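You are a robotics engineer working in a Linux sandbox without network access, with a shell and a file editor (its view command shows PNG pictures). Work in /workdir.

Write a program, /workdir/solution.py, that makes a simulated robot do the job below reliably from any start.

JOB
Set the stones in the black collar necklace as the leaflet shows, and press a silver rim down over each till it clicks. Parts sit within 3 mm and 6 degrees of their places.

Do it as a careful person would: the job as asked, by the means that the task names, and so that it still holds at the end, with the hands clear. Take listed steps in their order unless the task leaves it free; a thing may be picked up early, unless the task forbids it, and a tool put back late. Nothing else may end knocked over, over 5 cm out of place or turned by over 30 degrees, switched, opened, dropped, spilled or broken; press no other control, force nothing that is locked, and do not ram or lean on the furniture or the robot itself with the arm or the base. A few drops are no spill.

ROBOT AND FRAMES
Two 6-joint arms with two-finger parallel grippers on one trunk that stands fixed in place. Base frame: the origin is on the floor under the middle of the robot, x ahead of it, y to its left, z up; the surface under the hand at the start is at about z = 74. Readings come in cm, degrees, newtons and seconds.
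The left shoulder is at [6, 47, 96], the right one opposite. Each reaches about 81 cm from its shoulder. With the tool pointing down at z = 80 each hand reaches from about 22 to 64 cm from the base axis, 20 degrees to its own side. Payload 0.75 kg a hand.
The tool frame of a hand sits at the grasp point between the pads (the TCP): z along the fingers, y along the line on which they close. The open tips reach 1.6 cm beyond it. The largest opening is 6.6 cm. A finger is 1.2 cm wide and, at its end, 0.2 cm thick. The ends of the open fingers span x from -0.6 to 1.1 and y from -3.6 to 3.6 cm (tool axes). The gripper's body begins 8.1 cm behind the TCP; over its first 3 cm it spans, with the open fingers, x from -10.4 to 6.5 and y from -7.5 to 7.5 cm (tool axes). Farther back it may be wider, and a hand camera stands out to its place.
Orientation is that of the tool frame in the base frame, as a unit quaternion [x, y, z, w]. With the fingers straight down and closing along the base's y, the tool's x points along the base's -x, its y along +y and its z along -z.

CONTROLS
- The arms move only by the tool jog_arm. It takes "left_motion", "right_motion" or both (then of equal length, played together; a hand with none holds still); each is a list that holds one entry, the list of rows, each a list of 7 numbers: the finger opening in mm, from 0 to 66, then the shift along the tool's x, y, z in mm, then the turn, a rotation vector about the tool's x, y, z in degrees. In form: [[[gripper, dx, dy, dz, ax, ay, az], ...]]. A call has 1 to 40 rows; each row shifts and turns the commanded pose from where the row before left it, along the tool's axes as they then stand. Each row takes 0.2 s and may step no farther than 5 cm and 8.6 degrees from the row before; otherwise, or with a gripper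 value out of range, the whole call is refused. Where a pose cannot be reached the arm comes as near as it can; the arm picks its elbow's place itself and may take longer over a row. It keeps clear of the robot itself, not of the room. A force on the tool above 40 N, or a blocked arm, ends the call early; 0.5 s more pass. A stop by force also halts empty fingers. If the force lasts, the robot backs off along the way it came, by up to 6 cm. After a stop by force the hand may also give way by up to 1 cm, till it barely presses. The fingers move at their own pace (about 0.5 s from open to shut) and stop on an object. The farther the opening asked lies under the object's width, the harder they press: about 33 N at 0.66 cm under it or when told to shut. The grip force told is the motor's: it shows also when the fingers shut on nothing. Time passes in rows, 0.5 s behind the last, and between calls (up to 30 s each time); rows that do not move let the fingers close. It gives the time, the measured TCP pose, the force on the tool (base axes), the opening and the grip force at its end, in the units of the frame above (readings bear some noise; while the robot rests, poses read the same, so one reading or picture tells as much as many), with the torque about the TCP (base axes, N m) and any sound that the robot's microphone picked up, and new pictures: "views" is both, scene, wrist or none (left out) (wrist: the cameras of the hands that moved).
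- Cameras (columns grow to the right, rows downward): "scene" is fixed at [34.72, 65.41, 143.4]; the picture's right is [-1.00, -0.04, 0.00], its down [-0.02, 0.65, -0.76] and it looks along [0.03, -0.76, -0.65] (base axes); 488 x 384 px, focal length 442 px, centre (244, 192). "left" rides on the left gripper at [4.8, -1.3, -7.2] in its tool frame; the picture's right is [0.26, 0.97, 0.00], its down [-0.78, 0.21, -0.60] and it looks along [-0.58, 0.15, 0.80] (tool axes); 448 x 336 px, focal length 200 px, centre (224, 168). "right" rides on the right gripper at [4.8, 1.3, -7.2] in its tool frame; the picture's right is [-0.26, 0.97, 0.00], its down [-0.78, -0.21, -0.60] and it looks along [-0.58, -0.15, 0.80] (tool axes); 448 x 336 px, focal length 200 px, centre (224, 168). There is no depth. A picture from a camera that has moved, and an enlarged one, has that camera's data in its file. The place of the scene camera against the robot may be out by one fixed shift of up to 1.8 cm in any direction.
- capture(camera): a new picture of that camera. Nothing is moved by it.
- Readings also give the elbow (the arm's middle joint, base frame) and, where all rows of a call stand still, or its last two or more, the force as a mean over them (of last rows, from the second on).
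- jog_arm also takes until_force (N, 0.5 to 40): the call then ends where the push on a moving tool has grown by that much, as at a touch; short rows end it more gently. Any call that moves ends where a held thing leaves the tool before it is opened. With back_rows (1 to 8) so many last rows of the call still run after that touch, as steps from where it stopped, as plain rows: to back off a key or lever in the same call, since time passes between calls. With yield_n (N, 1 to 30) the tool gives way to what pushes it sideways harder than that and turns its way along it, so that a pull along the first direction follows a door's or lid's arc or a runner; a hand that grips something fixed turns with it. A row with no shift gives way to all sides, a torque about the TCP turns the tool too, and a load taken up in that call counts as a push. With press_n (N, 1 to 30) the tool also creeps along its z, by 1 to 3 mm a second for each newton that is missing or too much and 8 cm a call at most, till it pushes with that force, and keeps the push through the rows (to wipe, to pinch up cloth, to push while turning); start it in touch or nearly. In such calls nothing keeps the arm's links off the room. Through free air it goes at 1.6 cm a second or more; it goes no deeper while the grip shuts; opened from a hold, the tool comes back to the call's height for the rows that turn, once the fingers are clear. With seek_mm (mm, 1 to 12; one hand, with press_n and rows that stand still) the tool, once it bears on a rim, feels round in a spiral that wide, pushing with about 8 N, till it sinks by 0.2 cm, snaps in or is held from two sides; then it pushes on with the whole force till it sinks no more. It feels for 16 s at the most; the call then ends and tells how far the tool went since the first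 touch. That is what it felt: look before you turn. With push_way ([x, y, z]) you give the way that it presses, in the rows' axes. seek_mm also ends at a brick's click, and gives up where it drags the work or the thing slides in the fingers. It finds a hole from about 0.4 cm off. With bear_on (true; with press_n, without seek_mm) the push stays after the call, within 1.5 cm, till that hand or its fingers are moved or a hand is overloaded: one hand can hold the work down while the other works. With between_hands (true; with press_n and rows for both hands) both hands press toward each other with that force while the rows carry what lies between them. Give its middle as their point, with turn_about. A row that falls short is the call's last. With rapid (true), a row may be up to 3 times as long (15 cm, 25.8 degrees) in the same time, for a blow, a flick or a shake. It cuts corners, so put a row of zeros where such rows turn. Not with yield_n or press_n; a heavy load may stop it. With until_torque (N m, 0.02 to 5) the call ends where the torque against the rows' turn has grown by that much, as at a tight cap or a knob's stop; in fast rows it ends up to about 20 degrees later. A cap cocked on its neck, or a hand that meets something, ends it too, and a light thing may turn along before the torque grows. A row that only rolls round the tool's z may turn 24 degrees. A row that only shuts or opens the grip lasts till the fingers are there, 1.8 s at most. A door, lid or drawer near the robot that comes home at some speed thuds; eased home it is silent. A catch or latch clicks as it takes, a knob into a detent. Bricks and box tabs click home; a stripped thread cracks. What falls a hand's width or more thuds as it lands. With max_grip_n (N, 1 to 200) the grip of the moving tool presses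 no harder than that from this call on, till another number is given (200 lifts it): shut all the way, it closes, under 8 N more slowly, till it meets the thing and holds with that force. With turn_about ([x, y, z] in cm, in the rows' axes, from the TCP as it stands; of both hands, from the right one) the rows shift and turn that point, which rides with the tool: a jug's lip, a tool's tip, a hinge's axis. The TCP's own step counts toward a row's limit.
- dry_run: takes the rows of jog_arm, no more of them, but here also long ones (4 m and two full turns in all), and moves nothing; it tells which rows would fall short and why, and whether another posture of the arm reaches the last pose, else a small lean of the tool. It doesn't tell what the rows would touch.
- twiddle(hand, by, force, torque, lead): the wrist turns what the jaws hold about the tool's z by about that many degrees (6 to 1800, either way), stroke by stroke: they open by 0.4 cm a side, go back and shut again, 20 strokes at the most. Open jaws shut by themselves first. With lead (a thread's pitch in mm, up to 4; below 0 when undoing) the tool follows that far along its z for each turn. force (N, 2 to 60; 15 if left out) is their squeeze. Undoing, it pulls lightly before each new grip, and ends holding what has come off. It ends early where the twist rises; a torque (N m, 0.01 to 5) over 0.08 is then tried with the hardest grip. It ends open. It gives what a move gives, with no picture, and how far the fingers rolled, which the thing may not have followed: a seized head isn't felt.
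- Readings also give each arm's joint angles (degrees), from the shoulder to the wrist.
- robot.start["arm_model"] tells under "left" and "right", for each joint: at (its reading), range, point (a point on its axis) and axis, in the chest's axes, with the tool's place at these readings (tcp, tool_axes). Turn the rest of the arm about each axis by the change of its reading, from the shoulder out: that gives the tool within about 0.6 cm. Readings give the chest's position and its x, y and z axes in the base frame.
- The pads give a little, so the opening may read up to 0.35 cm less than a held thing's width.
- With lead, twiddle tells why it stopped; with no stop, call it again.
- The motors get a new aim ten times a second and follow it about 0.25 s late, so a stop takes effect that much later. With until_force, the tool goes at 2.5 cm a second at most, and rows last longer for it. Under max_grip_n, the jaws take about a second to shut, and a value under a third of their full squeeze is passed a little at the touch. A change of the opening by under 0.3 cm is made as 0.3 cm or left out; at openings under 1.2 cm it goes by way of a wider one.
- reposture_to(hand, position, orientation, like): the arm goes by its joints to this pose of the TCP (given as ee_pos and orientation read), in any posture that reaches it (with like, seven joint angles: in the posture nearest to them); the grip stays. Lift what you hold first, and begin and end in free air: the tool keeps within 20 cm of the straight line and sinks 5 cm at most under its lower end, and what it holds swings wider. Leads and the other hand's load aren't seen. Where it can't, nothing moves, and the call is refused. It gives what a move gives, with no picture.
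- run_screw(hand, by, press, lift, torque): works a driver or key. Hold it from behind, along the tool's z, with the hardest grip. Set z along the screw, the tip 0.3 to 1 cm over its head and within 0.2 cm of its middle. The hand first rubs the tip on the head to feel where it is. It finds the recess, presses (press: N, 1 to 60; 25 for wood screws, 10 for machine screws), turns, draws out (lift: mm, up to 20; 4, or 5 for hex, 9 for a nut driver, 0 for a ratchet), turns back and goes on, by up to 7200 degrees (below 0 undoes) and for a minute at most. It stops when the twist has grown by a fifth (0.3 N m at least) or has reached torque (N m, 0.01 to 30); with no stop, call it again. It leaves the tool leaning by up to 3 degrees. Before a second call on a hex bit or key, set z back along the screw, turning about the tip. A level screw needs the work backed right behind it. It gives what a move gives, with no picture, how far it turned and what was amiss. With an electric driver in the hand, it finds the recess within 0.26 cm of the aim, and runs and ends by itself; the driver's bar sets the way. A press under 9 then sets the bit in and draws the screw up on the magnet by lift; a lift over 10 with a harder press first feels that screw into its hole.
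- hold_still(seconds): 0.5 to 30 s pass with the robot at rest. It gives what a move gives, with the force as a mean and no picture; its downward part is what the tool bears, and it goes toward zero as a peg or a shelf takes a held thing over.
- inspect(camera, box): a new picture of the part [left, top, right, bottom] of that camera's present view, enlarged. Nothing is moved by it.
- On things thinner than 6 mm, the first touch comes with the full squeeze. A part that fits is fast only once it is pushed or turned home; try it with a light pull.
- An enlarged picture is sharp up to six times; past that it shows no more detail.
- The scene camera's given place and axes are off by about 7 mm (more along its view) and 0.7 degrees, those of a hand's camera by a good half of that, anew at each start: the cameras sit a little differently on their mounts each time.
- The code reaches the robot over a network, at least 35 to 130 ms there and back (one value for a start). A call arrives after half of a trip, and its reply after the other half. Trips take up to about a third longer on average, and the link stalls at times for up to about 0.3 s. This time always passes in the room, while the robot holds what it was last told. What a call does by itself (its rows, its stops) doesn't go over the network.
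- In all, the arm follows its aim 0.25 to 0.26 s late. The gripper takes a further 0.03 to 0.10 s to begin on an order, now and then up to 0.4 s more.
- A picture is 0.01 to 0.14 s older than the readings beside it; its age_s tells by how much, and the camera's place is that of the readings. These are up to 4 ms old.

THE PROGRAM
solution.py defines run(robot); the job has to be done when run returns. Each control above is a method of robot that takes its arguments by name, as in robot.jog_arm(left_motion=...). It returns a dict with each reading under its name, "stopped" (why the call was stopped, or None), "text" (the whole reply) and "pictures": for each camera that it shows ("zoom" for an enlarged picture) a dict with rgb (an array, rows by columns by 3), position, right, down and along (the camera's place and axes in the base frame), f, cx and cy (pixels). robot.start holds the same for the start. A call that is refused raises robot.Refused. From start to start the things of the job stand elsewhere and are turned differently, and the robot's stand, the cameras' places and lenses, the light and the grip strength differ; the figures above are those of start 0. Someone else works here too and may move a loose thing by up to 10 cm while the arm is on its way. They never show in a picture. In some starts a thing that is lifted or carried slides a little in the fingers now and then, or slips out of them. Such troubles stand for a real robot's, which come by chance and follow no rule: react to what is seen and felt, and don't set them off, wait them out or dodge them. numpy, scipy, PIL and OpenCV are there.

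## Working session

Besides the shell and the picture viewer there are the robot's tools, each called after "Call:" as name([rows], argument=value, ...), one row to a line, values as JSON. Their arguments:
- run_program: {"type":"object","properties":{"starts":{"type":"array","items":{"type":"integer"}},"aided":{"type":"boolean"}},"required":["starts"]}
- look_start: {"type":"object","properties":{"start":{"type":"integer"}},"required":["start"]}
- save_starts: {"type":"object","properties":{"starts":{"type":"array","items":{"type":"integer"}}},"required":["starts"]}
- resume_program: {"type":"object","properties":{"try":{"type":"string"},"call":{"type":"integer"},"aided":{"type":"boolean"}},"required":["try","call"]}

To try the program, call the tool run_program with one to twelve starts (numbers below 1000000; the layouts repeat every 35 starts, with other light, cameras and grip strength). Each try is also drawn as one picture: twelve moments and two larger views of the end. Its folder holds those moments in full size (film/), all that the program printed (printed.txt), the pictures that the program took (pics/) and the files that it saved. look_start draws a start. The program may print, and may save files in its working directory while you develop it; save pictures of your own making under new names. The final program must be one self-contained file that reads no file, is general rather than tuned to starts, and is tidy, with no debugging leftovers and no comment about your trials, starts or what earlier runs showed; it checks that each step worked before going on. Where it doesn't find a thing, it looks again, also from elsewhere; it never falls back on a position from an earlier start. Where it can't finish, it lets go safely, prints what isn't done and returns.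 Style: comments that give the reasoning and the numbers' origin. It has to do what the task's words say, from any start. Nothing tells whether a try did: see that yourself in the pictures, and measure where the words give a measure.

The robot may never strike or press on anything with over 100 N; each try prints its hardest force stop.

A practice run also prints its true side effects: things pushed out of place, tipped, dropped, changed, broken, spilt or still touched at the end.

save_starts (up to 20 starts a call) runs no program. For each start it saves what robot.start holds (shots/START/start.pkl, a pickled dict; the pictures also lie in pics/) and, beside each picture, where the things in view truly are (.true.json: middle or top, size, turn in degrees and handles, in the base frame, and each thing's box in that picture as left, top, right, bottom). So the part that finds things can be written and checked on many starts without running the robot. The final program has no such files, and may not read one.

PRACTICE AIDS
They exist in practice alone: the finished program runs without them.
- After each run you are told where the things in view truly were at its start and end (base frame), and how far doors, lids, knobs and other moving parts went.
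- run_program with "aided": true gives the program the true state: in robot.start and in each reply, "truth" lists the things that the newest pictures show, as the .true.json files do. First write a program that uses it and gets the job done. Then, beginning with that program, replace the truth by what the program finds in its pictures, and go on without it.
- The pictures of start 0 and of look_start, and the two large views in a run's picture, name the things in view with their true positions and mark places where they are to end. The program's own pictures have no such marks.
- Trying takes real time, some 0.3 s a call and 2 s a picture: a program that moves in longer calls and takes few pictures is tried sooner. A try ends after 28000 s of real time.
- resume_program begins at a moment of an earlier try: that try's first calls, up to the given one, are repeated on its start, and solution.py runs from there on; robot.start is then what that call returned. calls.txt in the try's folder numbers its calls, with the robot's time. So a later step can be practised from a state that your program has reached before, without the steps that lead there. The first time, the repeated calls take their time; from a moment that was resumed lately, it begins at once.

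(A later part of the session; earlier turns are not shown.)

```bash
cd /workdir/dev; cat src/25_shapes.py src/30_arm.py src/35_room.py
```

```text
# ---------------------------------------------------------------- the work's shapes
# All measured in enlarged pictures. The collar's frame lies on the board's top under the middle of the wooden
# disc that the collar is laid round; its x points to the disc's key, away from the cups.
BOARD_THICK, BOARD_MIDDLE, BOARD_HALF = 1.1, np.array([-3.5, 0]), np.array([12., 28])
PLATE_TOP, CUP_FLOOR, DISC_TOP, CUP_TOP = .32, .4, .45, .8
DISC_RADIUS, CUP_CIRCLE, CUP_WALL = 6., 8., .19
CUP_ANGLES = (0, 27, 51.45, 73.95)
STONE_RADII = (1.3, 1.1, .95, .8)


def on_collar(angle, radius, z):
    a = np.radians(angle)
    return np.stack([-radius * np.cos(a), radius * np.sin(a), z + 0 * a], -1)


def collar_outline():
    key = [[6.1, 1.43, DISC_TOP], [7, 1.43, DISC_TOP], [7, -1.43, DISC_TOP], [6.1, -1.43, DISC_TOP]]
    angles = np.linspace(-75, 75, 61)
    edge = on_collar(angles, np.interp(abs(angles), range(0, 76, 15), (9.96, 9.92, 9.8, 9.7, 9.58, 9.41)), PLATE_TOP)
    end = np.array([[-.79, 8.62, PLATE_TOP], [.6, 6.87, PLATE_TOP]])
    pieces = [polyline(points, .3) for points in (key, np.vstack([end[::-1] * [1, -1, 1], edge, end]))]
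    disc = circle([0, 0, DISC_TOP], DISC_RADIUS, .3)
    pieces.append(only(disc, disc[0][:, 0] < 0))
    for angle, radius in zip(CUP_ANGLES, STONE_RADII):
        pieces += [circle(on_collar(a, CUP_CIRCLE, CUP_TOP), radius + CUP_WALL, .25) for a in {angle, -angle}]
    return joined(pieces)


COLLAR = collar_outline()


class Kind:
    """A turned part, given by its profile as (radius, height) corners; its frame lies in the middle of its base."""

    def __init__(self, name, size, profile, creases, hue=None):
        self.name, self.size, self.hue = name, size, hue
        self.profile, self.creases = np.array(profile), creases
        self.radius, self.height = self.profile.max(0)
        self.solid = np.zeros((150, 200), np.uint8)  # the section, in tenths of a mm
        cv2.fillPoly(self.solid, [np.round(np.vstack([self.profile * [-1, 1], self.profile[::-1]]) * 100).astype(int)
                                  if hue else np.round(self.profile * 100).astype(int)], 1)
        self.solid = cv2.erode(self.solid, np.ones((3, 3)))
        self.solid[0] = 0
        self.views = {}

    def view(self, angle):
        """The outline for an eye in the x-z plane, that many degrees off the axis."""
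        if angle not in self.views:
            eye = turn(1, angle)[:, 2]
            pieces = [circle([0, 0, self.profile[i, 1]], self.profile[i, 0], .12) for i in self.creases]
            # A smooth face draws a line where it turns away from the eye.
            for a, b in zip(self.profile[:-1], self.profile[1:]):
                if b[1] - a[1] > .3 and abs(b[0] - a[0]) < .01 and eye[0] > .1:
                    pieces += [polyline([[0, s * a[0], a[1]], [0, s * b[0], b[1]]], .12) for s in (1, -1)]
            if self.hue:
                stretch = np.array([self.radius - LEDGE] * 2 + [self.height - SHOULDER_HEIGHT])
                points, tangents, lengths = placed(circle(0, 1, .12), (0, turn(1, np.degrees(np.arctan2(*(eye / stretch)[::2])))))
                dome = (points * stretch + [0, 0, SHOULDER_HEIGHT], unit(tangents * stretch),
                        lengths * np.linalg.norm(tangents * stretch, axis=1))
                pieces.append(only(dome, points[:, 2] > .15))
            outline = joined(pieces)
            sight = outline[0][:, None] + np.arange(.04, 3.5, .03)[:, None] * eye
            radius, height = np.hypot(sight[..., 0], sight[..., 1]), sight[..., 2]
            hidden = self.solid[np.clip(height * 100, 0, 149).astype(int), np.clip(radius * 100, 0, 199).astype(int)]
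            self.views[angle] = only(outline, ~hidden.any(1))
        return self.views[angle]

    def outline(self, pose, eye):
        sight = eye - pose[0] - pose[1][:, 2] * self.height / 2
        angle = 3 * int(round(angle_between(sight, pose[1][:, 2]) / 3))
        return placed(self.view(angle), (pose[0], axes_along(pose[1][:, 2], sight)))

    def rest_height(self, tilt):
        """Height of the grip point over level ground that the part touches with this tilt."""
        radius, height = self.profile.T
        return (radius * abs(np.sin(np.radians(tilt))) + (GRIP_HEIGHT - height) * np.cos(np.radians(tilt))).max()

    def hull(self, pose, margin=0.):
        """Points whose convex hull holds the part."""
        rings = [circle([0, 0, z], self.radius + margin, .5)[0] for z in (-margin, self.height + margin)]
        return np.vstack(rings) @ pose[1].T + pose[0]


def axes_along(z, toward=(1., .01, .02)):
    """Axes with this z, and with x as near to the other direction as can be."""
    y = unit(np.cross(z, toward))
    return np.stack([np.cross(y, z), y, z], -1)


SHOULDER_HEIGHT, LEDGE, RIM_HEIGHT = .72, .2, .9
GRIP_HEIGHT = .5    # the grip point, on a part's axis: within its straight wall and about at its centre of mass


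def grip_point(pose):
    return pose[0] + GRIP_HEIGHT * pose[1][:, 2]


def stone(name, size, hue):
    r, height = STONE_RADII[size], (1.3, 1.2, 1.2, 1.1)[size]
    a = np.radians(np.arange(0, 91, 10))
    dome = np.c_[(r - LEDGE) * np.cos(a), SHOULDER_HEIGHT + (height - SHOULDER_HEIGHT) * np.sin(a)]
    return Kind(name + " stone", size, [(r - .12, 0), (r, .11), (r, SHOULDER_HEIGHT), *dome], range(4), hue)


def rim(name, size):
    r = STONE_RADII[size]
    profile = [(r + .275, 0), (r + .4, 0), (r + .4, .85), (r + .35, RIM_HEIGHT), (r - .15, RIM_HEIGHT), (r - .15, .7),
               (r + .2, .6)]
    return Kind(name + " rim", size, profile, (0, 1, 3, 4, 5))


# The leaflet's colours from the middle cup outward, with their hue on OpenCV's scale of 180.
STONES = [stone("large purple", 0, 149), stone("medium teal", 1, 86), stone("small red", 2, 3), stone("tiny blue", 3, 115)]
SPARES = [stone("medium yellow", 1, 20), stone("small green", 2, 58)]
RIMS = [rim(name, size) for size, name in enumerate(("large", "medium", "small", "tiny"))]
# ---------------------------------------------------------------- one arm
# A joint stands still while its aim lies within this many degrees of it (friction over stiffness, measured
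# as half the lost motion when the joint is reversed).
FRICTION = np.array([.15, 1.13, .46, .13, .24, .23])
# What the joints may lie off their corrected readings (degrees): the wrist has play that no reading shows.
PLAY = np.array([.1, .1, .1, .4, .4, .4])
STIFFNESS = np.array([43, 265, 227, 10.4, 37, 10.4])  # N m per radian, from the force told against the lag
WIDE = 6.6


class Failed(Exception):
    """A step didn't work."""


class Halted(Failed):
    """A move ended early, so the arm's aim isn't known any more."""


def camera_pose(shot):
    axes = np.array([shot["right"], shot["down"], shot["along"]]).T
    return np.array(shot["position"], float), Rotation.from_matrix(axes).as_matrix()


def sag(side, q):
    """How far (degrees) the weight of the links pulls each joint past its aim; fitted to the readings at rest."""
    reach = np.stack(links(side, q)[:3], -2)[..., :2] - SHOULDER[side][:2]
    shoulder = np.linalg.norm(reach, axis=-1) @ [.0178, .015, .007]
    return shoulder[..., None] * np.eye(6)[1] + .35 * np.eye(6)[2]


class Arm:
    """Poses are true ones as far as they are known: the joints' readings are corrected by self.offsets."""

    def __init__(self, robot, side):
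        self.robot, self.side = robot, side
        self.offsets, self.bias = np.zeros(6), np.zeros(6)
        self.opening, self.clicked = WIDE, False
        self.read(robot.start)
        self.mount = relative(forward(side, self.q), camera_pose(robot.start["pictures"][side]))
        self.aim = self.q - sag(side, self.q)

    def read(self, reply):
        self.reply, self.width = reply, reply[self.side + "_width"]
        self.force = np.array(reply[self.side + "_wrist_force"])
        self.clicked |= "snap" in str(reply.get("heard"))
        q = np.array(reply[self.side + "_joint angles"])[REAL_JOINTS]
        pose = np.array(reply[self.side + "_ee_pos"]), Rotation.from_quat(reply[self.side + "_orientation"]).as_matrix()
        # Joints and pose are both rounded; weighted by their rounding errors they give the joints more finely.
        weights = 1 / np.array([.004] * 3 + [.033] * 3)
        system = np.vstack([jacobian(self.side, q) * weights[:, None], np.eye(6) / .03])
        misses = np.r_[twist_between(forward(self.side, q), pose) * weights, np.zeros(6)]
        self.q = q + np.linalg.lstsq(system, misses, rcond=None)[0]

    @property
    def pose(self):
        return forward(self.side, self.q + self.offsets)

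    @property
    def lag(self):
        """How far each joint's aim pulls ahead of it."""
        return self.aim + sag(self.side, self.q) - self.bias - self.q

    def joints_for(self, pose):
        return inverse(self.side, *pose) - self.offsets

    def restart(self, q):
        """Go by the joints; unlike rows, this tells the robot its aim outright."""
        position, axes = forward(self.side, q)
        self.read(self.robot.reposture_to(hand=self.side, position=position.tolist(), like=np.insert(q, 2, 0).tolist(),
                                          orientation=Rotation.from_matrix(axes).as_quat().tolist()))
        self.aim = q

    def send(self, aims, **options):
        """Take the aim through these joint angles, one row each unless a row would be too long."""
        rows, last = [], self.aim
        for aim in aims:
            for n in range(1, 99):
                position, axes = forward(self.side, np.linspace(last, aim, n + 1))
                shifts = np.einsum("nji,nj->ni", axes[:-1], np.diff(position, axis=0)) * 10
                turns = rotation_vector(np.swapaxes(axes[:-1], 1, 2) @ axes[1:])
                if np.linalg.norm(shifts, axis=1).max() < 49 and np.linalg.norm(turns, axis=1).max() < 8.5:
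                    break
            rows += np.c_[np.full(n, self.opening * 10), shifts, turns].tolist()
            last = aim
        for first in range(0, len(rows), 40):
            self.read(self.robot.jog_arm(**{self.side + "_motion": [rows[first:first + 40]]}, **options))
            why = self.reply["stopped"] or next((key for key in self.reply if "out of reach" in key), None)
            if why:
                self.aim = self.q.copy()
                raise Halted(why)
        self.aim = last

    def follow(self, path):
        """Run along these joint angles, each joint's aim leading by its friction. Ends within some mm."""
        steps = np.diff(np.vstack([self.q, path]), axis=0)
        lead = np.empty_like(path)
        last = np.clip(self.lag, -FRICTION, FRICTION)
        for i, step in enumerate(steps):
            lead[i] = last = np.where(abs(step) > .01, np.sign(step) * FRICTION, last)
        aims = path - sag(self.side, path) + lead + self.bias * [0, 1, 0, 0, 0, 0]
        # At rest no joint is left pulling, or it would creep on; only the shoulder stays ready to go down.
        rest = aims[-1] - lead[-1] + FRICTION * [0, .7, 0, 0, 0, 0]
        self.send([*aims, aims[-1], aims[-1], rest])
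        self.bias = np.where(abs(steps[-1]) > .01, aims[-1] + sag(self.side, self.q) - self.q - lead[-1], self.bias)

    def ease(self, goal, touching=False, pace=.25):
        """Bring the TCP straight to a near goal. The commanded orientation has coarse steps, so it is left as it is;
        the shift is chosen such that the joints which friction lets go of take the TCP there."""
        way = goal - self.pose[0]
        moves = jacobian(self.side, self.q + self.offsets)[:3]
        position, axes = forward(self.side, self.aim)
        per_shift = np.linalg.inv(jacobian(self.side, self.aim))[:, :3]
        lag, before = self.lag, self.q
        rows = int(np.linalg.norm(way) / pace) + 1
        moved, aims = np.zeros(6), []
        for row in range(1, rows + 1):
            shift = np.zeros(3)
            for _ in range(150):
                pull = lag + per_shift @ shift
                slide = pull - np.clip(pull, -FRICTION, FRICTION)
                miss = way * row / rows - moves @ (moved + slide)
                if miss @ miss < .01 ** 2:
                    break
                shift += .4 * miss
            lag, moved, position = pull - slide, moved + slide, position + shift
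            aims.append(inverse(self.side, position, axes))
        self.send([*aims, aims[-1]])
        if touching:
            return
        # A joint that moved is at the edge of its friction, and none can be past it.
        lag = np.where(abs(self.q - before) > .04 + .2 * FRICTION * [0, .2, 1, 0, 0, 0],
                       np.sign(self.q - before) * FRICTION, np.clip(self.lag, -FRICTION, FRICTION))
        self.bias += .6 * (self.lag - lag)

    def push(self, newtons, anchor):
        """Set each joint's pull such that the fingertips press straight down with about that force. The joints that
        could take them sideways are drawn back to the anchor's angles, or the loose board would creep along."""
        motion = jacobian(self.side, self.q + self.offsets)
        lever = motion[2] + np.cross(np.radians(motion[3:].T), self.pose[1][:, 2] * TIP_Z)[:, 2]
        pulls = np.degrees(-newtons * np.degrees(lever) / 100 / STIFFNESS)
        # The shoulder has to slide for the force to rise, and its friction grows with the load.
        pulls[1] = 1.3 * pulls[1] + FRICTION[1]
        self.send([*self.aim + np.outer([.35, .7, 1, 1, 1], pulls - self.lag + (anchor - self.q) * [1, 0, 0, 1, 1, 1])])

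    def relax(self):
        """Take all pull off the joints, so that the hand doesn't spring when it lets go."""
        for _ in range(2):
            self.send([*self.aim + np.outer([.5, 1, 1], FRICTION * [0, .3, 0, 0, 0, 0] - self.lag)])

    def grip(self, opening):
        self.opening = min(opening, WIDE)
        self.send([self.aim] * 3)

    def look(self, point, half_height, margin=.08):
        """An enlarged picture that shows at least so many cm round the point, the fingers masked with that margin."""
        full = self.robot.start["pictures"][self.side]
        size = np.array(full["rgb"].shape[1::-1])
        local = relative(compose(self.pose, self.mount), (point, np.eye(3)))[0]
        # Past six times there is no more detail.
        half = size / 2 * np.clip(half_height * full["f"] / local[2] / (size[1] / 2), 1 / 6, 1)
        middle = np.clip(local[:2] / local[2] * full["f"] + [full["cx"], full["cy"]], half, size - half)
        box = np.round(np.r_[middle - half, middle + half]).astype(int).tolist()
        shot = self.robot.inspect(camera=self.side, box=box)["pictures"]["zoom"]
        # The camera's told place is out by a shift that doesn't turn with the hand, so it is taken from the joints.
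        tool = self.pose
        picture = Picture(shot, compose(tool, self.mount))
        picture.q, picture.tool = self.q, tool
        if margin:
            for side in (1, -1):
                corners = np.vstack([finger_section(side, self.width, back, margin) for back in (0, 7)])
                picture.block(corners @ tool[1].T + tool[0])
        return picture

    def doubt(self, point):
        """Covariance of the pose in which a thing at that point is seen, from the play in the joints."""
        motion = jacobian(self.side, self.q)
        motion[:3] += np.cross(np.radians(motion[3:].T), point - self.pose[0]).T
        return motion @ np.diag(PLAY ** 2) @ motion.T + np.diag([.03 ** 2] * 3 + [.1 ** 2] * 3)
# ---------------------------------------------------------------- what stands where, and room for the hand
STAND_FRONT, STAND_TOP = 18., 83.3  # the robot's own stand
CLUTTER = 52.   # from this far beside the collar on, jars and the like stand on the table, up to 10 cm tall
TALLEST = 2.4   # cm over the board: a large rim on its edge beside it, or any part lying on it, is no higher
COLLAR_RADIUS, BOARD_BACK = 10., BOARD_MIDDLE[0] + BOARD_HALF[0]


@dataclass(eq=False)
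class Cup:
    size: int
    angle: float

    def pose(self, collar, z=CUP_FLOOR):
        return compose(collar, (on_collar(self.angle, CUP_CIRCLE, z), np.eye(3)))


@dataclass(eq=False)
class Part:
    kind: Kind
    pose: tuple
    merit: float = 0        # of its fit in the survey
    examined: bool = False  # whether its kind and pose come from a close look
    cup: Cup = None         # once it is home
    grasps: list = field(default_factory=list)  # the tool axes that it has been taken with

    @property
    def axis(self):
        return self.pose[1][:, 2]

    @property
    def middle(self):
        return self.pose[0] + self.axis * self.kind.height / 2

    @property
    def tilt(self):
        return angle_between(self.axis, UP)


def hand_points(opening):
    """Points on the fingers and on the low edges of the gripper's body, in the tool frame."""
    points = []
    for side in (1, -1):
        for back in (0, .3, .6, 1, 1.5, 2.2, 3.2, 4.5, 6):
            inner_back, outer_back, inner_front, outer_front = finger_section(side, opening, back)
            points += [inner_back, inner_front, *np.linspace(outer_back, outer_front, 4)]
    rails = (-10.4, -9.6), (-10.4, -8.1), (-8.9, -8.1), (5, -8.1), (6.5, -8.1), (6.5, -9.6)
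    points += [[x, y, z] for x, z in rails for y in np.linspace(-7.5, 7.5, 11)]
    return np.array(points + [[x, y, -16] for x in (-10.4, 9) for y in (-7.5, 7.5)])


# The corners of the open fingers' ends, of the body's front and of the body with the camera farther back.
CORNERS = np.array([[x, y, z] for xs, width, z in (((-.2, .9), 3.6, TIP_Z), ((-10.4, 6.5), 7.5, -8.1), ((-10.4, 9), 7.5, -16))
                    for x in xs for y in (width, -width)])


def above(across, up):
    """Distance to a thing that reaches down to the table, from the distances to its side and to its top."""
    return np.where((across > 0) & (up > 0), np.hypot(across, up), np.maximum(across, up))


class Room:
    def __init__(self, collar):
        self.collar = collar
        self.leaflet = BOARD_BACK + 1  # its foot, in the collar's frame: 2 to 6 cm behind the board
        self.parts = []
        self.cups = [Cup(size, angle) for size, a in enumerate(CUP_ANGLES) for angle in sorted({a, -a})]

    @property
    def board_top(self):
        return self.collar[0][2]

    def local(self, points):
        return (points - self.collar[0]) @ self.collar[1]

    def beside_board(self, points):
        """Distance from the board's edge, below zero on the board."""
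        return (abs(self.local(points)[..., :2] - BOARD_MIDDLE) - BOARD_HALF).max(-1)

    def beside_collar(self, points):
        return np.linalg.norm(self.local(points)[..., :2], axis=-1) - COLLAR_RADIUS

    def ground(self, point):
        """The height of what a part lies on whose middle is there."""
        if self.beside_collar(point) < 0:
            return self.board_top + PLATE_TOP
        return self.board_top - BOARD_THICK * (self.beside_board(point) > .4)

    def on_table(self, points):
        """Whether points lie on the table's free part, between the robot's stand and the leaflet."""
        x, y, _ = np.moveaxis(self.local(points), -1, 0)
        return (points[..., 0] > STAND_FRONT + 1) & (abs(y) < CLUTTER) & (x < BOARD_BACK + np.where(abs(y) < 24, 5.5, 10))

    def move_collar(self, seen):
        """The board is loose and creeps under a push; what lies on it goes along."""
        collar = np.r_[seen[0][:2], self.board_top], turn(2, rotation_vector(seen[1])[2])
        for part in self.parts:
            if self.beside_board(part.middle) < .4:
                part.pose = compose(collar, relative(self.collar, part.pose))
        self.collar = collar

    def furniture(self, points):
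        """Distance from the stand, the clutter and the leaflet, which leans back by 28 degrees; a lamp hangs to its left."""
        x, y, z = np.moveaxis(self.local(points), -1, 0)
        leaflet = self.leaflet + np.where(y < 25, .46 * (z + BOARD_THICK), 4) - x
        return np.min([leaflet, above(CLUTTER - abs(y), z - 10), above(points[..., 0] - STAND_FRONT, points[..., 2] - STAND_TOP) - 1], 0)

    def posts(self, without=()):
        """Everything on the table and the board as upright cylinders: x, y, top and radius."""
        posts = [(*self.collar[0] + DISC_TOP * UP, COLLAR_RADIUS)]
        posts += [(*cup.pose(self.collar, CUP_TOP)[0], STONE_RADII[cup.size] + CUP_WALL)
                  for cup in self.cups if cup not in without]
        for part in self.parts:
            if part in without or part.cup in without:
                continue
            kind = part.kind
            if part.cup and kind.hue:
                posts += [(*part.pose[0] + SHOULDER_HEIGHT * UP, kind.radius),
                          (*part.pose[0] + kind.height * UP, kind.radius - LEDGE - .1)]
            else:
                # Only a part that is home is known to the mm.
                hull = kind.hull(part.pose, 0 if part.cup else .25)
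                posts.append((*part.middle[:2], hull[:, 2].max(), np.linalg.norm((hull - part.middle)[:, :2], axis=1).max()))
        return np.array(posts)

    def gaps(self, points, posts):
        """Distance of points from the nearest of the posts and the furniture."""
        gaps = self.furniture(points)
        low = points[..., 2] < self.board_top + 5
        near = points[low]
        gap = above(np.linalg.norm(near[:, None, :2] - posts[:, :2], axis=2) - posts[:, 3], near[:, 2:] - posts[:, 2])
        gaps[low] = np.minimum(gaps[low], gap.min(1))
        return gaps

    def headroom(self, poses):
        """How far the open hand stays from the furniture and above all that lies about."""
        points = poses[0][..., None, :] + CORNERS @ np.swapaxes(poses[1], -1, -2)
        return np.minimum(self.furniture(points), points[..., 2] - self.board_top - TALLEST).min(-1)


def strain(q):
    """How awkward a posture is; infinite where the arm can't take it or follows its aim badly."""
    _, shoulder, elbow, forearm, wrist, roll = np.moveaxis(q, -1, 0)
    with np.errstate(invalid="ignore"):
        # Nearly stretched, or with the wrist nearly straight, small steps of the hand need large ones of the joints.
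        fine = (shoulder < 67) & (elbow > 34) & (elbow < 165) & (abs(forearm) < 100) & (wrist > 18) & (wrist < 120) \
            & (abs(roll) < 168)
    cost = (np.maximum(60 - elbow, 0) / 15) ** 2 + (np.maximum(35 - wrist, 0) / 12) ** 2 + (forearm / 70) ** 2 \
        + (np.maximum(abs(roll) - 150, 0) / 20) ** 2 + (np.maximum(elbow - 140, 0) / 15) ** 2
    return np.where(fine, cost, np.inf)


def effort(q, other):
    """About the seconds that the arm takes between two postures."""
    return (abs(q - other) * [1.5, 1.5, 1.5, 1, 1, 1]).max(-1) / 40


def route(arm, room, start, goal):
    """Joint angles along a free way on which the TCP goes straight if it can, or None."""
    q = np.linspace(start, goal, 21)
    position, axes = forward(arm.side, q + arm.offsets)
    line = np.linspace(position[0], position[-1], 21)
    need = min(room.headroom((position[[0, -1]], axes[[0, -1]])).min() - .3, 1)
    for share, rise in ((1, 0), (1, 2), (.5, 3), (0, 3), (.5, 6), (0, 6), (0, 10), (0, 0)):
        way = position + share * (line - position) + rise * np.sin(np.linspace(0, np.pi, 21))[:, None] * UP
        path = arm.joints_for((way, axes)) if share or rise else q
        with np.errstate(invalid="ignore"):
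            smooth = abs(np.diff(path, axis=0)).max() < 25 and path[:, 2].min() > min(start[2], goal[2], 32) - 1 \
                and (path > Q_MIN + 2).all() and (path < Q_MAX - 2).all() and path[:, 4].min() > min(start[4], goal[4], 12) - 1
        if smooth and room.headroom((way, axes)).min() > need:
            # Rows of at most 3.5 cm and 7.5 degrees.
            turns = np.linalg.norm(rotation_vector(np.swapaxes(axes[:-1], 1, 2) @ axes[1:]), axis=1)
            rows = np.r_[0, np.cumsum(np.maximum(np.linalg.norm(np.diff(way, axis=0), axis=1) / 3.5, turns / 7.5) + 1e-6)]
            at = np.linspace(0, rows[-1], int(np.ceil(rows[-1])) + 1)[1:]
            return np.stack([np.interp(at, rows, column) for column in path.T], 1)
    return None


def drawn_in(q, share):
    """The posture on the way to one with the hand 20 cm up, well away from everything, and not swung round."""
    return q + share * (np.r_[q[0], 5, 105, q[3], 60, q[5]] - q)


def travel(arm, room, pose):
    """Through free air to a pose; where there is no direct way, the hand swings round with the arm drawn in."""
    start, goal = arm.q, arm.joints_for(pose)
    if np.isfinite(goal).all():
        for share in (0, .3, .6, 1):
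            stops = [start, drawn_in(start, share), drawn_in(goal, share), goal] if share else [start, goal]
            legs = [route(arm, room, a, b) for a, b in zip(stops, stops[1:])]
            if all(leg is not None for leg in legs):
                return arm.follow(np.vstack(legs))
    raise Failed("no free way")


def rise(arm, room, clearance=1.):
    """Straight up till the hand is over all that lies about; at full stretch also a little toward the shoulder."""
    position, axes = arm.pose
    lowest = (position + CORNERS @ axes.T)[:, 2].min()
    height = room.board_top + TALLEST + clearance - lowest
    if height > .3:
        inward = unit((SHOULDER[arm.side] - position) * [1, 1, 0])
        for slant in (0, .2, .5, 1):
            path = arm.joints_for((position + np.outer([.3, .6, 1], height * (UP + slant * inward)), axes))
            if np.isfinite(path).all() and (path[:, 2] > 25).all():
                return arm.follow(path)


# In the hand camera's picture, this ray (column 224, row 70) passes well over the fingertips.
CLEAR_RAY = unit([0, -.49, 1])


def views(arm, room, point, distance):
    """Postures from which the camera sees a point at that distance: joints, tool poses, sight lines and strain."""
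    heading, lean = (grid.ravel() for grid in np.meshgrid(np.arange(0, 360, 12), np.arange(-54, 43, 6)))
    axes = tool_axes(heading, lean)
    sight = axes @ arm.mount[1] @ CLEAR_RAY
    position = point - distance * sight - axes @ arm.mount[0]
    q = arm.joints_for((position, axes))
    cost = np.where(room.headroom((position, axes)) > 1 + distance / 12, strain(q), np.inf)
    good = np.isfinite(cost)
    return q[good], list(zip(position[good], axes[good])), sight[good], cost[good]
```

```bash
cd /workdir/dev; cat src/40_calibrate.py src/50_find.py src/60_plan.py
```

```text
# ---------------------------------------------------------------- calibration
def finger_outline(opening):
    """The edges that the camera sees against the table: the fingers' ends and the two edges that run back."""
    pieces = []
    for side in (1, -1):
        inner_back, _, inner_front, outer_front = finger_section(side, opening, 0)
        far = finger_section(side, opening, 2)
        pieces.append(polyline([far[0], inner_back, inner_front, outer_front, far[3]], .08))
    return joined(pieces)


def fit_mount(arm):
    """Correct the camera's place on the hand by where it sees the fingertips; says whether it found them."""
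    tips = compose(arm.pose, (TIP_Z * UP, np.eye(3)))[0]
    picture = arm.look(tips, 3.6, margin=0)
    outline = finger_outline(arm.width)
    position, axes = picture.tool
    guesses = [(position + depth * picture.pose[1][:, 2], axes) for depth in (-.8, -.4, 0, .4, .8)]
    guess = picture.best_slide(lambda pose: placed(outline, pose), guesses, 1.3, 3)
    fit = align(picture, lambda pose: placed(outline, pose), guess, [1, 1, 1, .4, .4, .4], (8, 5, 3, 2, 2))
    if fit.matched < .75 * fit.length or fit.length < 6:
        return False
    arm.mount = relative(fit.pose, picture.pose)
    return True


def collar_at(pose):
    return placed(COLLAR, pose)


def search_collar(picture, middle, reach, turns):
    """The collar in a picture, within reach of a point and turned by one of these angles, or None."""
    level = picture.levelled(middle, reach + 11, 8)
    guesses = [(middle + height * UP, turn(2, angle)) for angle in turns for height in (-1, 0, 1)]
    scale = picture.scale(middle)
    merits, guesses = level.slide(collar_at, guesses, reach, 2)
    fits = [align(picture, collar_at, guesses[i], [1, 1, 1, 4, 4, 4], (.5 * scale, .4 * scale, .25 * scale, .15 * scale, 3, 2, 2))
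            for i in np.argsort(-merits)[:3]]
    best = max(fits, key=lambda fit: fit.matched)
    return best if best.matched > max(.6 * best.length, 20) else None


def calibrate(arms, room, sightings):
    """Find the joints' offsets and the collar's pose that explain all sightings (arm, picture, fit) best."""
    seen = []
    for arm, picture, fit, doubt in sightings:
        weights = np.linalg.cholesky(np.linalg.inv(np.linalg.inv(fit.information) + doubt)).T
        seen.append((arms.index(arm), picture.q, relative(picture.pose, fit.pose), weights))
    offsets = [arm.offsets for arm in arms]

    def misses(x):
        collar = x[:3], turn(2, x[3])
        # The task gives the table's height, and says that the wrist is out by degrees and the rest by less.
        out = [[(x[2] - TABLE_GUESS - BOARD_THICK) / .3], x[4:] / np.tile([1, 1, 1, 3, 3, 3], len(arms))]
        for i, q, in_camera, weights in seen:
            camera = compose(forward(arms[i].side, q + x[4 + 6 * i:10 + 6 * i]), arms[i].mount)
            out.append(weights @ twist_between(compose(camera, in_camera), collar))
        return np.concatenate(out)

    first = np.r_[room.collar[0], rotation_vector(room.collar[1])[2], *offsets]
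    x = least_squares(misses, first, loss="soft_l1", f_scale=2, max_nfev=12).x
    room.collar = x[:3], turn(2, x[3])
    for i, arm in enumerate(arms):
        arm.offsets = x[4 + 6 * i:10 + 6 * i]


TABLE_GUESS = 74.
# ---------------------------------------------------------------- finding the parts
def refit(picture, kind, pose, reach, spread):
    """The part's pose in a close picture, when it lies within reach (cm) of this one."""
    def outline_at(at):
        return kind.outline(at, picture.pose[0])

    scale, sight = picture.scale(pose[0]), unit(pose[0] - picture.pose[0])
    guesses = [(pose[0] + depth * spread[2] * sight, pose[1]) for depth in (-1, 0, 1)]
    guess = picture.best_slide(outline_at, guesses, reach, max(2, int(.05 * scale)))
    return align(picture, outline_at, guess, spread, np.maximum(np.array([.12, .09, .06, .045, .03, .03]) * scale, 1.5))


def track_collar(arm, room, picture):
    """The collar as this picture shows it to this arm, the parts on it masked."""
    for part in room.parts:
        if part.cup:
            picture.block(part.kind.hull(part.pose, .05))
    scale = picture.scale(room.collar[0])
    guess = picture.best_slide(collar_at, [room.collar], 1, 2)
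    return align(picture, collar_at, guess, 2 * arm.doubt(room.collar[0]) + np.diag([.1, .1, .1, .1, .1, .3]) ** 2,
                 (.2 * scale, .12 * scale, 3, 2, 2), room.collar)


def directions(tilts, spacing):
    """Unit vectors with these tilts from upright, about that many degrees apart all round."""
    return np.vstack([turn(2, np.linspace(0, 360, max(round(360 * np.sin(np.radians(tilt)) / spacing), 1), endpoint=False))
                      @ turn(1, tilt)[:, 2] for tilt in tilts])


def resting(room, kind, ray_from, point, axis):
    """The pose of a part with this axis that is seen at the point, when it lies on what is under it."""
    tilt = angle_between(axis, UP)
    if 12 < tilt < 70 and abs(room.beside_board(point)) < kind.radius + .5:
        z = room.board_top + .1  # it leans on the board's edge
    else:
        z = room.ground(point) + kind.rest_height(tilt) + (kind.height / 2 - GRIP_HEIGHT) * axis[2]
    middle = ray_from + (point - ray_from) * (z - ray_from[2]) / (point[2] - ray_from[2])
    return middle - axis * kind.height / 2, axes_along(axis)


def merit(fit):
    """Outline that lies on edges speaks for a fit, and the rest against it; but faint edges are often missed."""
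    return fit.matched - .4 * fit.length


def identify(pictures, room, kinds, point, axes, reach):
    """Which of the kinds lies near the point, and how: (kind, a fit for each picture), the best first."""
    tried = []
    for kind in kinds:
        merits, poses = zip(*[picture.slide(lambda pose: kind.outline(pose, picture.pose[0]),
                                            [resting(room, kind, picture.pose[0], point, axis) for axis in axes],
                                            reach, max(1, round(.08 * picture.scale(point)))) for picture in pictures])
        tried += [(total, kind, [found[i] for found in poses]) for i, total in enumerate(sum(merits))]
    tried.sort(key=lambda entry: -entry[0])
    best = []
    for _, kind, poses in tried:
        if all(kind is not other or angle_between(poses[0][1][:, 2], theirs[0][1][:, 2]) > 25 for other, theirs in best):
            best.append((kind, poses))
            if len(best) == 4:
                break
    return sorted([(kind, settle(pictures, kind, poses)) for kind, poses in best],
                  key=lambda entry: -sum(map(merit, entry[1])))


def settle(pictures, kind, poses):
    """Fit a part in several pictures. They share its axis, but each has its own error of some mm in the place."""
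    start, spread = poses, np.array([.3, .3, .3, 8, 8, 8])
    for reach in (.16, .12, .09, .06, .04, .03):
        fits = [align(picture, lambda at: kind.outline(at, picture.pose[0]), pose, spread,
                      [max(reach * picture.scale(pose[0]), 1.5)], (first[0], pose[1]))
                for picture, pose, first in zip(pictures, poses, start)]
        weights = [np.linalg.inv(np.linalg.inv(fit.information + np.diag(1 / spread ** 2))[3:, 3:] + np.eye(3)) for fit in fits]
        turns = [weight @ twist_between(poses[0], fit.pose)[3:] for weight, fit in zip(weights, fits)]
        axes = rotation(np.linalg.solve(sum(weights), sum(turns))) @ poses[0][1]
        poses = [(fit.pose[0] + (fit.pose[1] - axes)[:, 2] * kind.height / 2, axes) for fit in fits]
    return [Fit(pose, fit.information, fit.length, fit.matched) for pose, fit in zip(poses, fits)]


WOOD = np.array([1.16, 1, .78])  # red, green and blue of the table and the board in white light
SURVEY_SCALE = 12   # pixels to the cm in the levelled picture, about what the camera gives from the survey's height


def colour_masks(picture, kinds):
    """Where the picture has each stone's colour. The wood, which fills most of it, tells the colour cast."""
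    pixels = picture.smooth[::4, ::4].reshape(-1, 3)
    wood = pixels[(pixels.mean(1) > 50) & (pixels[:, 0] > 1.1 * pixels[:, 2])]
    gains = np.clip(WOOD / np.median(wood / wood[:, 1:2], 0), .88, 1.12) if len(wood) > 200 else 1
    hue, saturation, value = np.moveaxis(cv2.cvtColor((picture.rgb * gains / 255).astype(np.float32), cv2.COLOR_RGB2HSV), -1, 0)
    for kind in kinds:
        # The wood's own hue lies between red and yellow, so those two have to be strong to count.
        strength, width = (.6, 6) if kind.hue < 30 else (.26, 13)
        yield (abs((hue / 2 - kind.hue + 90) % 180 - 90) <= width) & (saturation > strength) & (value > .1)


def ring_spots(level):
    """Pixels round which edges run on all sides, as round a rim. Grain and the board's edge run one way only."""
    n = int(1.9 * SURVEY_SCALE)
    y, x = np.mgrid[-n:n + 1, -n:n + 1] / SURVEY_SCALE
    radius, angle, field = np.hypot(x, y) + 1e-9, 2 * np.arctan2(y, x), level.field(1).astype(np.float32)
    sides = []
    for side in np.arange(4) * np.pi / 2:
        weights = ((radius > .5) & (radius < 1.8)) / radius * np.maximum(np.cos(angle - side), 0) ** 2
        sides.append(sum(cv2.filter2D(field[..., i], -1, weights * wave(angle)) for i, wave in enumerate((np.cos, np.sin)))
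                     / weights.sum())
    roundness = np.min(sides, 0)
    return np.argwhere((roundness == cv2.dilate(roundness, np.ones((n + 9, n + 9)))) & (roundness > .05))[:, ::-1]


def spot_parts(picture, room, middle, on_collar_too):
    """The parts that a picture from high up shows whole."""
    level = picture.levelled(middle, 22, SURVEY_SCALE)
    spots = []
    for kind, mask in zip(STONES + SPARES, colour_masks(level, STONES + SPARES)):
        _, _, stats, pixels = cv2.connectedComponentsWithStats(cv2.morphologyEx(mask * level.free, cv2.MORPH_OPEN, np.ones((3, 3))))
        share = stats[:, cv2.CC_STAT_AREA] / (np.pi * (kind.radius * SURVEY_SCALE) ** 2)
        spots += [([kind], pixel) for pixel in pixels[(share > .3) & (share < 2.2)]]
    spots += [(RIMS, pixel) for pixel in ring_spots(level)
              if all(np.linalg.norm(pixel - stone) > 2 * SURVEY_SCALE for _, stone in spots)]
    parts = []
    for kinds, pixel in spots:
        point = level.at_height(pixel, middle[2])
        if not room.on_table(point) or (room.beside_collar(point) < .5 and not on_collar_too) \
                or not picture.shows(circle(point, 1, 1)[0]).all():
            continue
        tilts = [0, 180] + [20, 35, 50] * int(abs(room.beside_board(point)) < 2.5)
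        # A rim on its edge looks much like the board's edge, so it is only looked for away from there.
        tilts += [90] * int(kinds is not RIMS or abs(room.beside_board(point)) > 2.5)
        kind, (fit,) = identify([picture], room, kinds, point, directions(tilts, 25), .7)[0]
        if merit(fit) > (0 if kind.hue else 1.5):
            parts.append(Part(kind, fit.pose, merit(fit)))
    return parts


def crossing(pictures, points):
    """The point nearest to the sight lines from the pictures' cameras through these points."""
    across = [np.eye(3) - np.outer(*[unit(point - picture.pose[0])] * 2) for picture, point in zip(pictures, points)]
    return np.linalg.solve(sum(across) + 1e-3 * np.eye(3), sum(m @ point for m, point in zip(across, points)) + 1e-3 * points[0])
# ---------------------------------------------------------------- choosing a grasp
# The fingers always close level and across the part's axis. A grasp then has one angle of its own, its slant:
# the lean that the tool has when the part in it is level.
TIP_GAP = .25                   # the fingertips stay this far over the part's base, so that it can enter its cup
LEAN_RANGE = -56, 46            # beyond these the gripper's body is lower than the fingertips' ground
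ON_EDGE = 86                    # a part stands within some 10 degrees of 90; if it topples, then onto its base
HEADINGS = np.arange(0, 360, 7.5)
DETOUR = 14                     # the cost of laying a part down and taking it up again


def wrapped(degrees):
    return (degrees + 180) % 360 - 180


def slant_of(axis_in_tool):
    return np.degrees(np.arctan2(axis_in_tool[..., 0], -axis_in_tool[..., 2]))


def pad_point(limits):
    """Where the grip point goes in the tool frame: as far inside the pads as it can while, for each (lean, depth)
    of the limits, the fingertips reach no more than the depth below it."""
    x, back = (grid.ravel() for grid in np.meshgrid(np.arange(-.2, .9, .02), np.arange(0, .7, .02)))
    inside = np.min([back, x - TIP_BACK + SLOPE_BACK * back, TIP_FRONT + SLOPE_FRONT * back - x], 0)
    worth = np.minimum(inside, .45) - .05 * (abs(x - .35) + back)
    for lean, depth in limits:
        sine, cosine = np.sin(np.radians(lean)), np.cos(np.radians(lean))
        worth -= 10 * np.maximum(back * cosine + np.maximum((x - TIP_BACK) * sine, (x - TIP_FRONT) * sine) - depth, 0)
    best = worth.argmax()
    return np.array([x[best], 0, TIP_Z - back[best]])


def flop(arm, q):
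    """Near 1 where the hand's weight doesn't hold the wrist to one side of its play, so that it may swing unseen."""
    elbow, wrist, tcp, axes = links(arm.side, q)
    moment = np.cross(tcp + axes @ [-2, 0, -10] - wrist, UP)
    forearm = unit(wrist - elbow)
    about = np.stack([forearm, unit(np.cross(forearm, axes[..., 2]))])
    return np.exp(-((about * moment).sum(-1) / .8) ** 2).sum(0)


def stance_cost(arm, room, poses, opening, posts, beside_board=False):
    """What speaks against having the tool in each of these poses; infinite where it can't be."""
    q = arm.joints_for(poses)
    cost = strain(q)
    good = np.flatnonzero(np.isfinite(cost))
    if len(good):
        local = hand_points(opening)
        body = local[:, 2] < -8
        points = poses[0][good, None] + local @ np.swapaxes(poses[1][good], 1, 2)
        gaps, height = room.gaps(points, posts), points[..., 2] - room.board_top
        board = above(room.beside_board(points), height)
        fingers = np.minimum(gaps, board if beside_board else np.inf)[:, ~body].min(1)
        hand = np.min([gaps, board, height + BOARD_THICK], 0)[:, body].min(1)
        cost[good] += np.where((fingers > -.2) & (hand > .15), 0, np.inf) + .7 * flop(arm, q[good]) \
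            + 6 * np.exp(-np.maximum(fingers, -.2) / .15) + np.exp(-np.maximum(fingers, 0) / .6) \
            + 5 * np.exp(-np.maximum(hand, 0) / .5)
    return cost


@dataclass
class Put:
    cost: float
    axes: np.ndarray
    spot: np.ndarray = None  # where the grip point is to be; None for the part's cup
    tilt: float = 0


@dataclass
class Plan:
    cost: float
    arm: Arm
    axes: np.ndarray
    pad: np.ndarray
    opening: float


class Planner:
    """Finds how a part can be brought to a cup, or a step nearer to it."""

    def __init__(self, arms, room, part, cup):
        self.arms, self.room, self.part, self.cup, self.kind = arms, room, part, cup, part.kind
        beside = [other for other in room.cups if np.linalg.norm(other.pose(room.collar)[0] - part.pose[0]) < 1]
        self.posts = room.posts([part, *beside])
        self.posts_at_cup = room.posts([part, cup])
        self.spots = {}

    def into_cup(self, arm, slant, pad):
        if not -40 <= slant <= 40:
            return Put(np.inf, None)
        axes = tool_axes(HEADINGS, slant)
        point = grip_point(self.cup.pose(self.room.collar))
        cost = stance_cost(arm, self.room, (point - axes @ pad, axes), 2 * self.kind.radius + .3, self.posts_at_cup)
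        # From about 22 degrees of lean the camera sees the cup best.
        return Put(cost.min() + ((slant - 22) / 30) ** 2, axes[cost.argmin()])

    def free_spots(self, arm, takers):
        """A few places with nothing near, in easy reach of this arm and of one of those that take the part on."""
        if (arm, takers) not in self.spots:
            room = self.room
            grid = np.array([[x, y, 0.] for x in range(28, 58, 2) for y in range(-36, 37, 2)])
            room_round = np.min([(np.linalg.norm(grid[:, None, :2] - self.posts[:, :2], axis=2) - self.posts[:, 3]).min(1),
                                 abs(room.beside_board(grid)) + .5], 0)

            def stretch(hand):
                return (np.maximum(abs(np.linalg.norm((grid - SHOULDER[hand.side])[:, :2], axis=1) - 46) - 5, 0) / 5) ** 2

            cost = stretch(arm) + np.min([stretch(taker) for taker in takers], 0) + 60 * np.exp(-room_round / 1.1) \
                + .02 * np.linalg.norm((grid - self.part.middle)[:, :2], axis=1) + .1 * np.maximum(32 - grid[:, 0], 0)
            spots = self.spots[arm, takers] = []
            for _ in range(3):
                best = grid[cost.argmin()]
                spots.append((cost.min(), best + room.ground(best) * UP))
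                cost = np.where(np.linalg.norm(grid - best, axis=1) < 7, np.inf, cost)
        return self.spots[arm, takers]

    def onto_table(self, arm, slant, pad, takers):
        """Lay the part flat, or nearly so that it drops flat. Where the tool can't lean far enough for that, as with
        a part that lay upside down, stand it on its edge: that leaves a quarter turn for the next grasp."""
        best = Put(np.inf, None)
        tilts = [tilt for tilt in (0, 10, -10, 20, -20, ON_EDGE, -ON_EDGE) if LEAN_RANGE[0] <= wrapped(slant + tilt) <= LEAN_RANGE[1]]
        for tilt in [tilt for tilt in tilts if abs(tilt) < 45] or tilts:
            lean, on_edge = wrapped(slant + tilt), abs(tilt) > 45
            axes = tool_axes(HEADINGS, lean)
            for spot_cost, spot in self.free_spots(arm, (arm,) if on_edge else takers):
                point = spot + self.kind.rest_height(tilt) * UP
                cost = spot_cost + stance_cost(arm, self.room, (point - axes @ pad, axes), 2 * self.kind.radius + 1.2, self.posts)
                if on_edge:
                    # The next grasp comes from the side of the part's top.
                    again = tool_axes(HEADINGS + 180 * (tilt > 0), -48)
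                    cost += DETOUR + stance_cost(arm, self.room, (point - again @ pad, again), 2 * self.kind.radius + 1.2, self.posts)
                else:
                    cost += (tilt / 10) ** 2
                if DETOUR + cost.min() < best.cost:
                    best = Put(DETOUR + cost.min(), axes[cost.argmin()], point, tilt)
        return best

    def takers(self):
        """The arms that can set a part in this cup."""
        costs = [min(self.into_cup(arm, slant, pad_point([(slant, GRIP_HEIGHT - TIP_GAP)])).cost for slant in range(-36, 39, 6))
                 for arm in self.arms]
        return tuple(arm for arm, cost in zip(self.arms, costs) if cost <= min(costs) + 4)

    def grasps(self):
        """The ways to take the part as it lies, each with its slant."""
        part, kind, room = self.part, self.kind, self.room
        level = abs(part.axis[2]) > .96
        azimuth = np.degrees(np.arctan2(part.axis[1], part.axis[0]))
        point = grip_point(part.pose)
        for headings in [HEADINGS] if level else [azimuth + back + np.array([-6, 0, 6]) for back in (0, 180)]:
            upright = part.axis @ tool_axes(headings, 0)
            for slant in range(-180, 180, 3):
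                leans = wrapped(slant - slant_of(upright))
                lean = np.median(leans)
                if not LEAN_RANGE[0] <= lean <= LEAN_RANGE[1]:
                    continue
                # The fingertips keep off the ground here, and off it again when the part is level or on its edge.
                later = (slant, GRIP_HEIGHT - TIP_GAP) if LEAN_RANGE[0] - 20 <= slant <= LEAN_RANGE[1] + 20 else \
                    (slant - ON_EDGE * np.sign(slant), kind.radius - TIP_GAP)
                pad = pad_point([(lean, kind.rest_height(part.tilt) - TIP_GAP + .05 * (part.tilt > 90)), later])
                axes = tool_axes(headings, leans)
                extra = (upright[:, 1] / .08) ** 2 + np.where((leans < LEAN_RANGE[0]) | (leans > LEAN_RANGE[1]), np.inf, 0)
                for before in part.grasps:
                    extra += 3 * (np.einsum("nij,ij->n", axes, before) > 2.85)
                for arm in self.arms:
                    for spare in (1.2, .6):
                        opening = 2 * kind.radius + spare
                        cost = extra + (1.2 - spare) * 3 + stance_cost(arm, room, (point - axes @ pad, axes), opening, self.posts,
                                                                       level and room.beside_board(point) > .4)
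                        if np.isfinite(cost.min()):
                            yield slant, Plan(cost.min(), arm, axes[cost.argmin()], pad, opening)
                        if cost.min() < 3 or not np.isfinite(strain(arm.joints_for((point - axes @ pad, axes)))).any():
                            break

    def best(self):
        """The grasp that is best together with what follows it, or None."""
        grasps = sorted(self.grasps(), key=lambda entry: entry[1].cost)
        least, best = np.inf, None
        for slant, plan in grasps:
            if plan.cost < least:
                total = plan.cost + self.into_cup(plan.arm, slant, plan.pad).cost
                least, best = (total, plan) if total < least else (least, best)
        takers = self.takers() if least > DETOUR else ()
        for slant, plan in grasps:
            if plan.cost + DETOUR < least:
                total = plan.cost + self.onto_table(plan.arm, slant, plan.pad, takers).cost
                least, best = (total, plan) if total < least else (least, best)
        if best:
            best.cost = least
        return best
```

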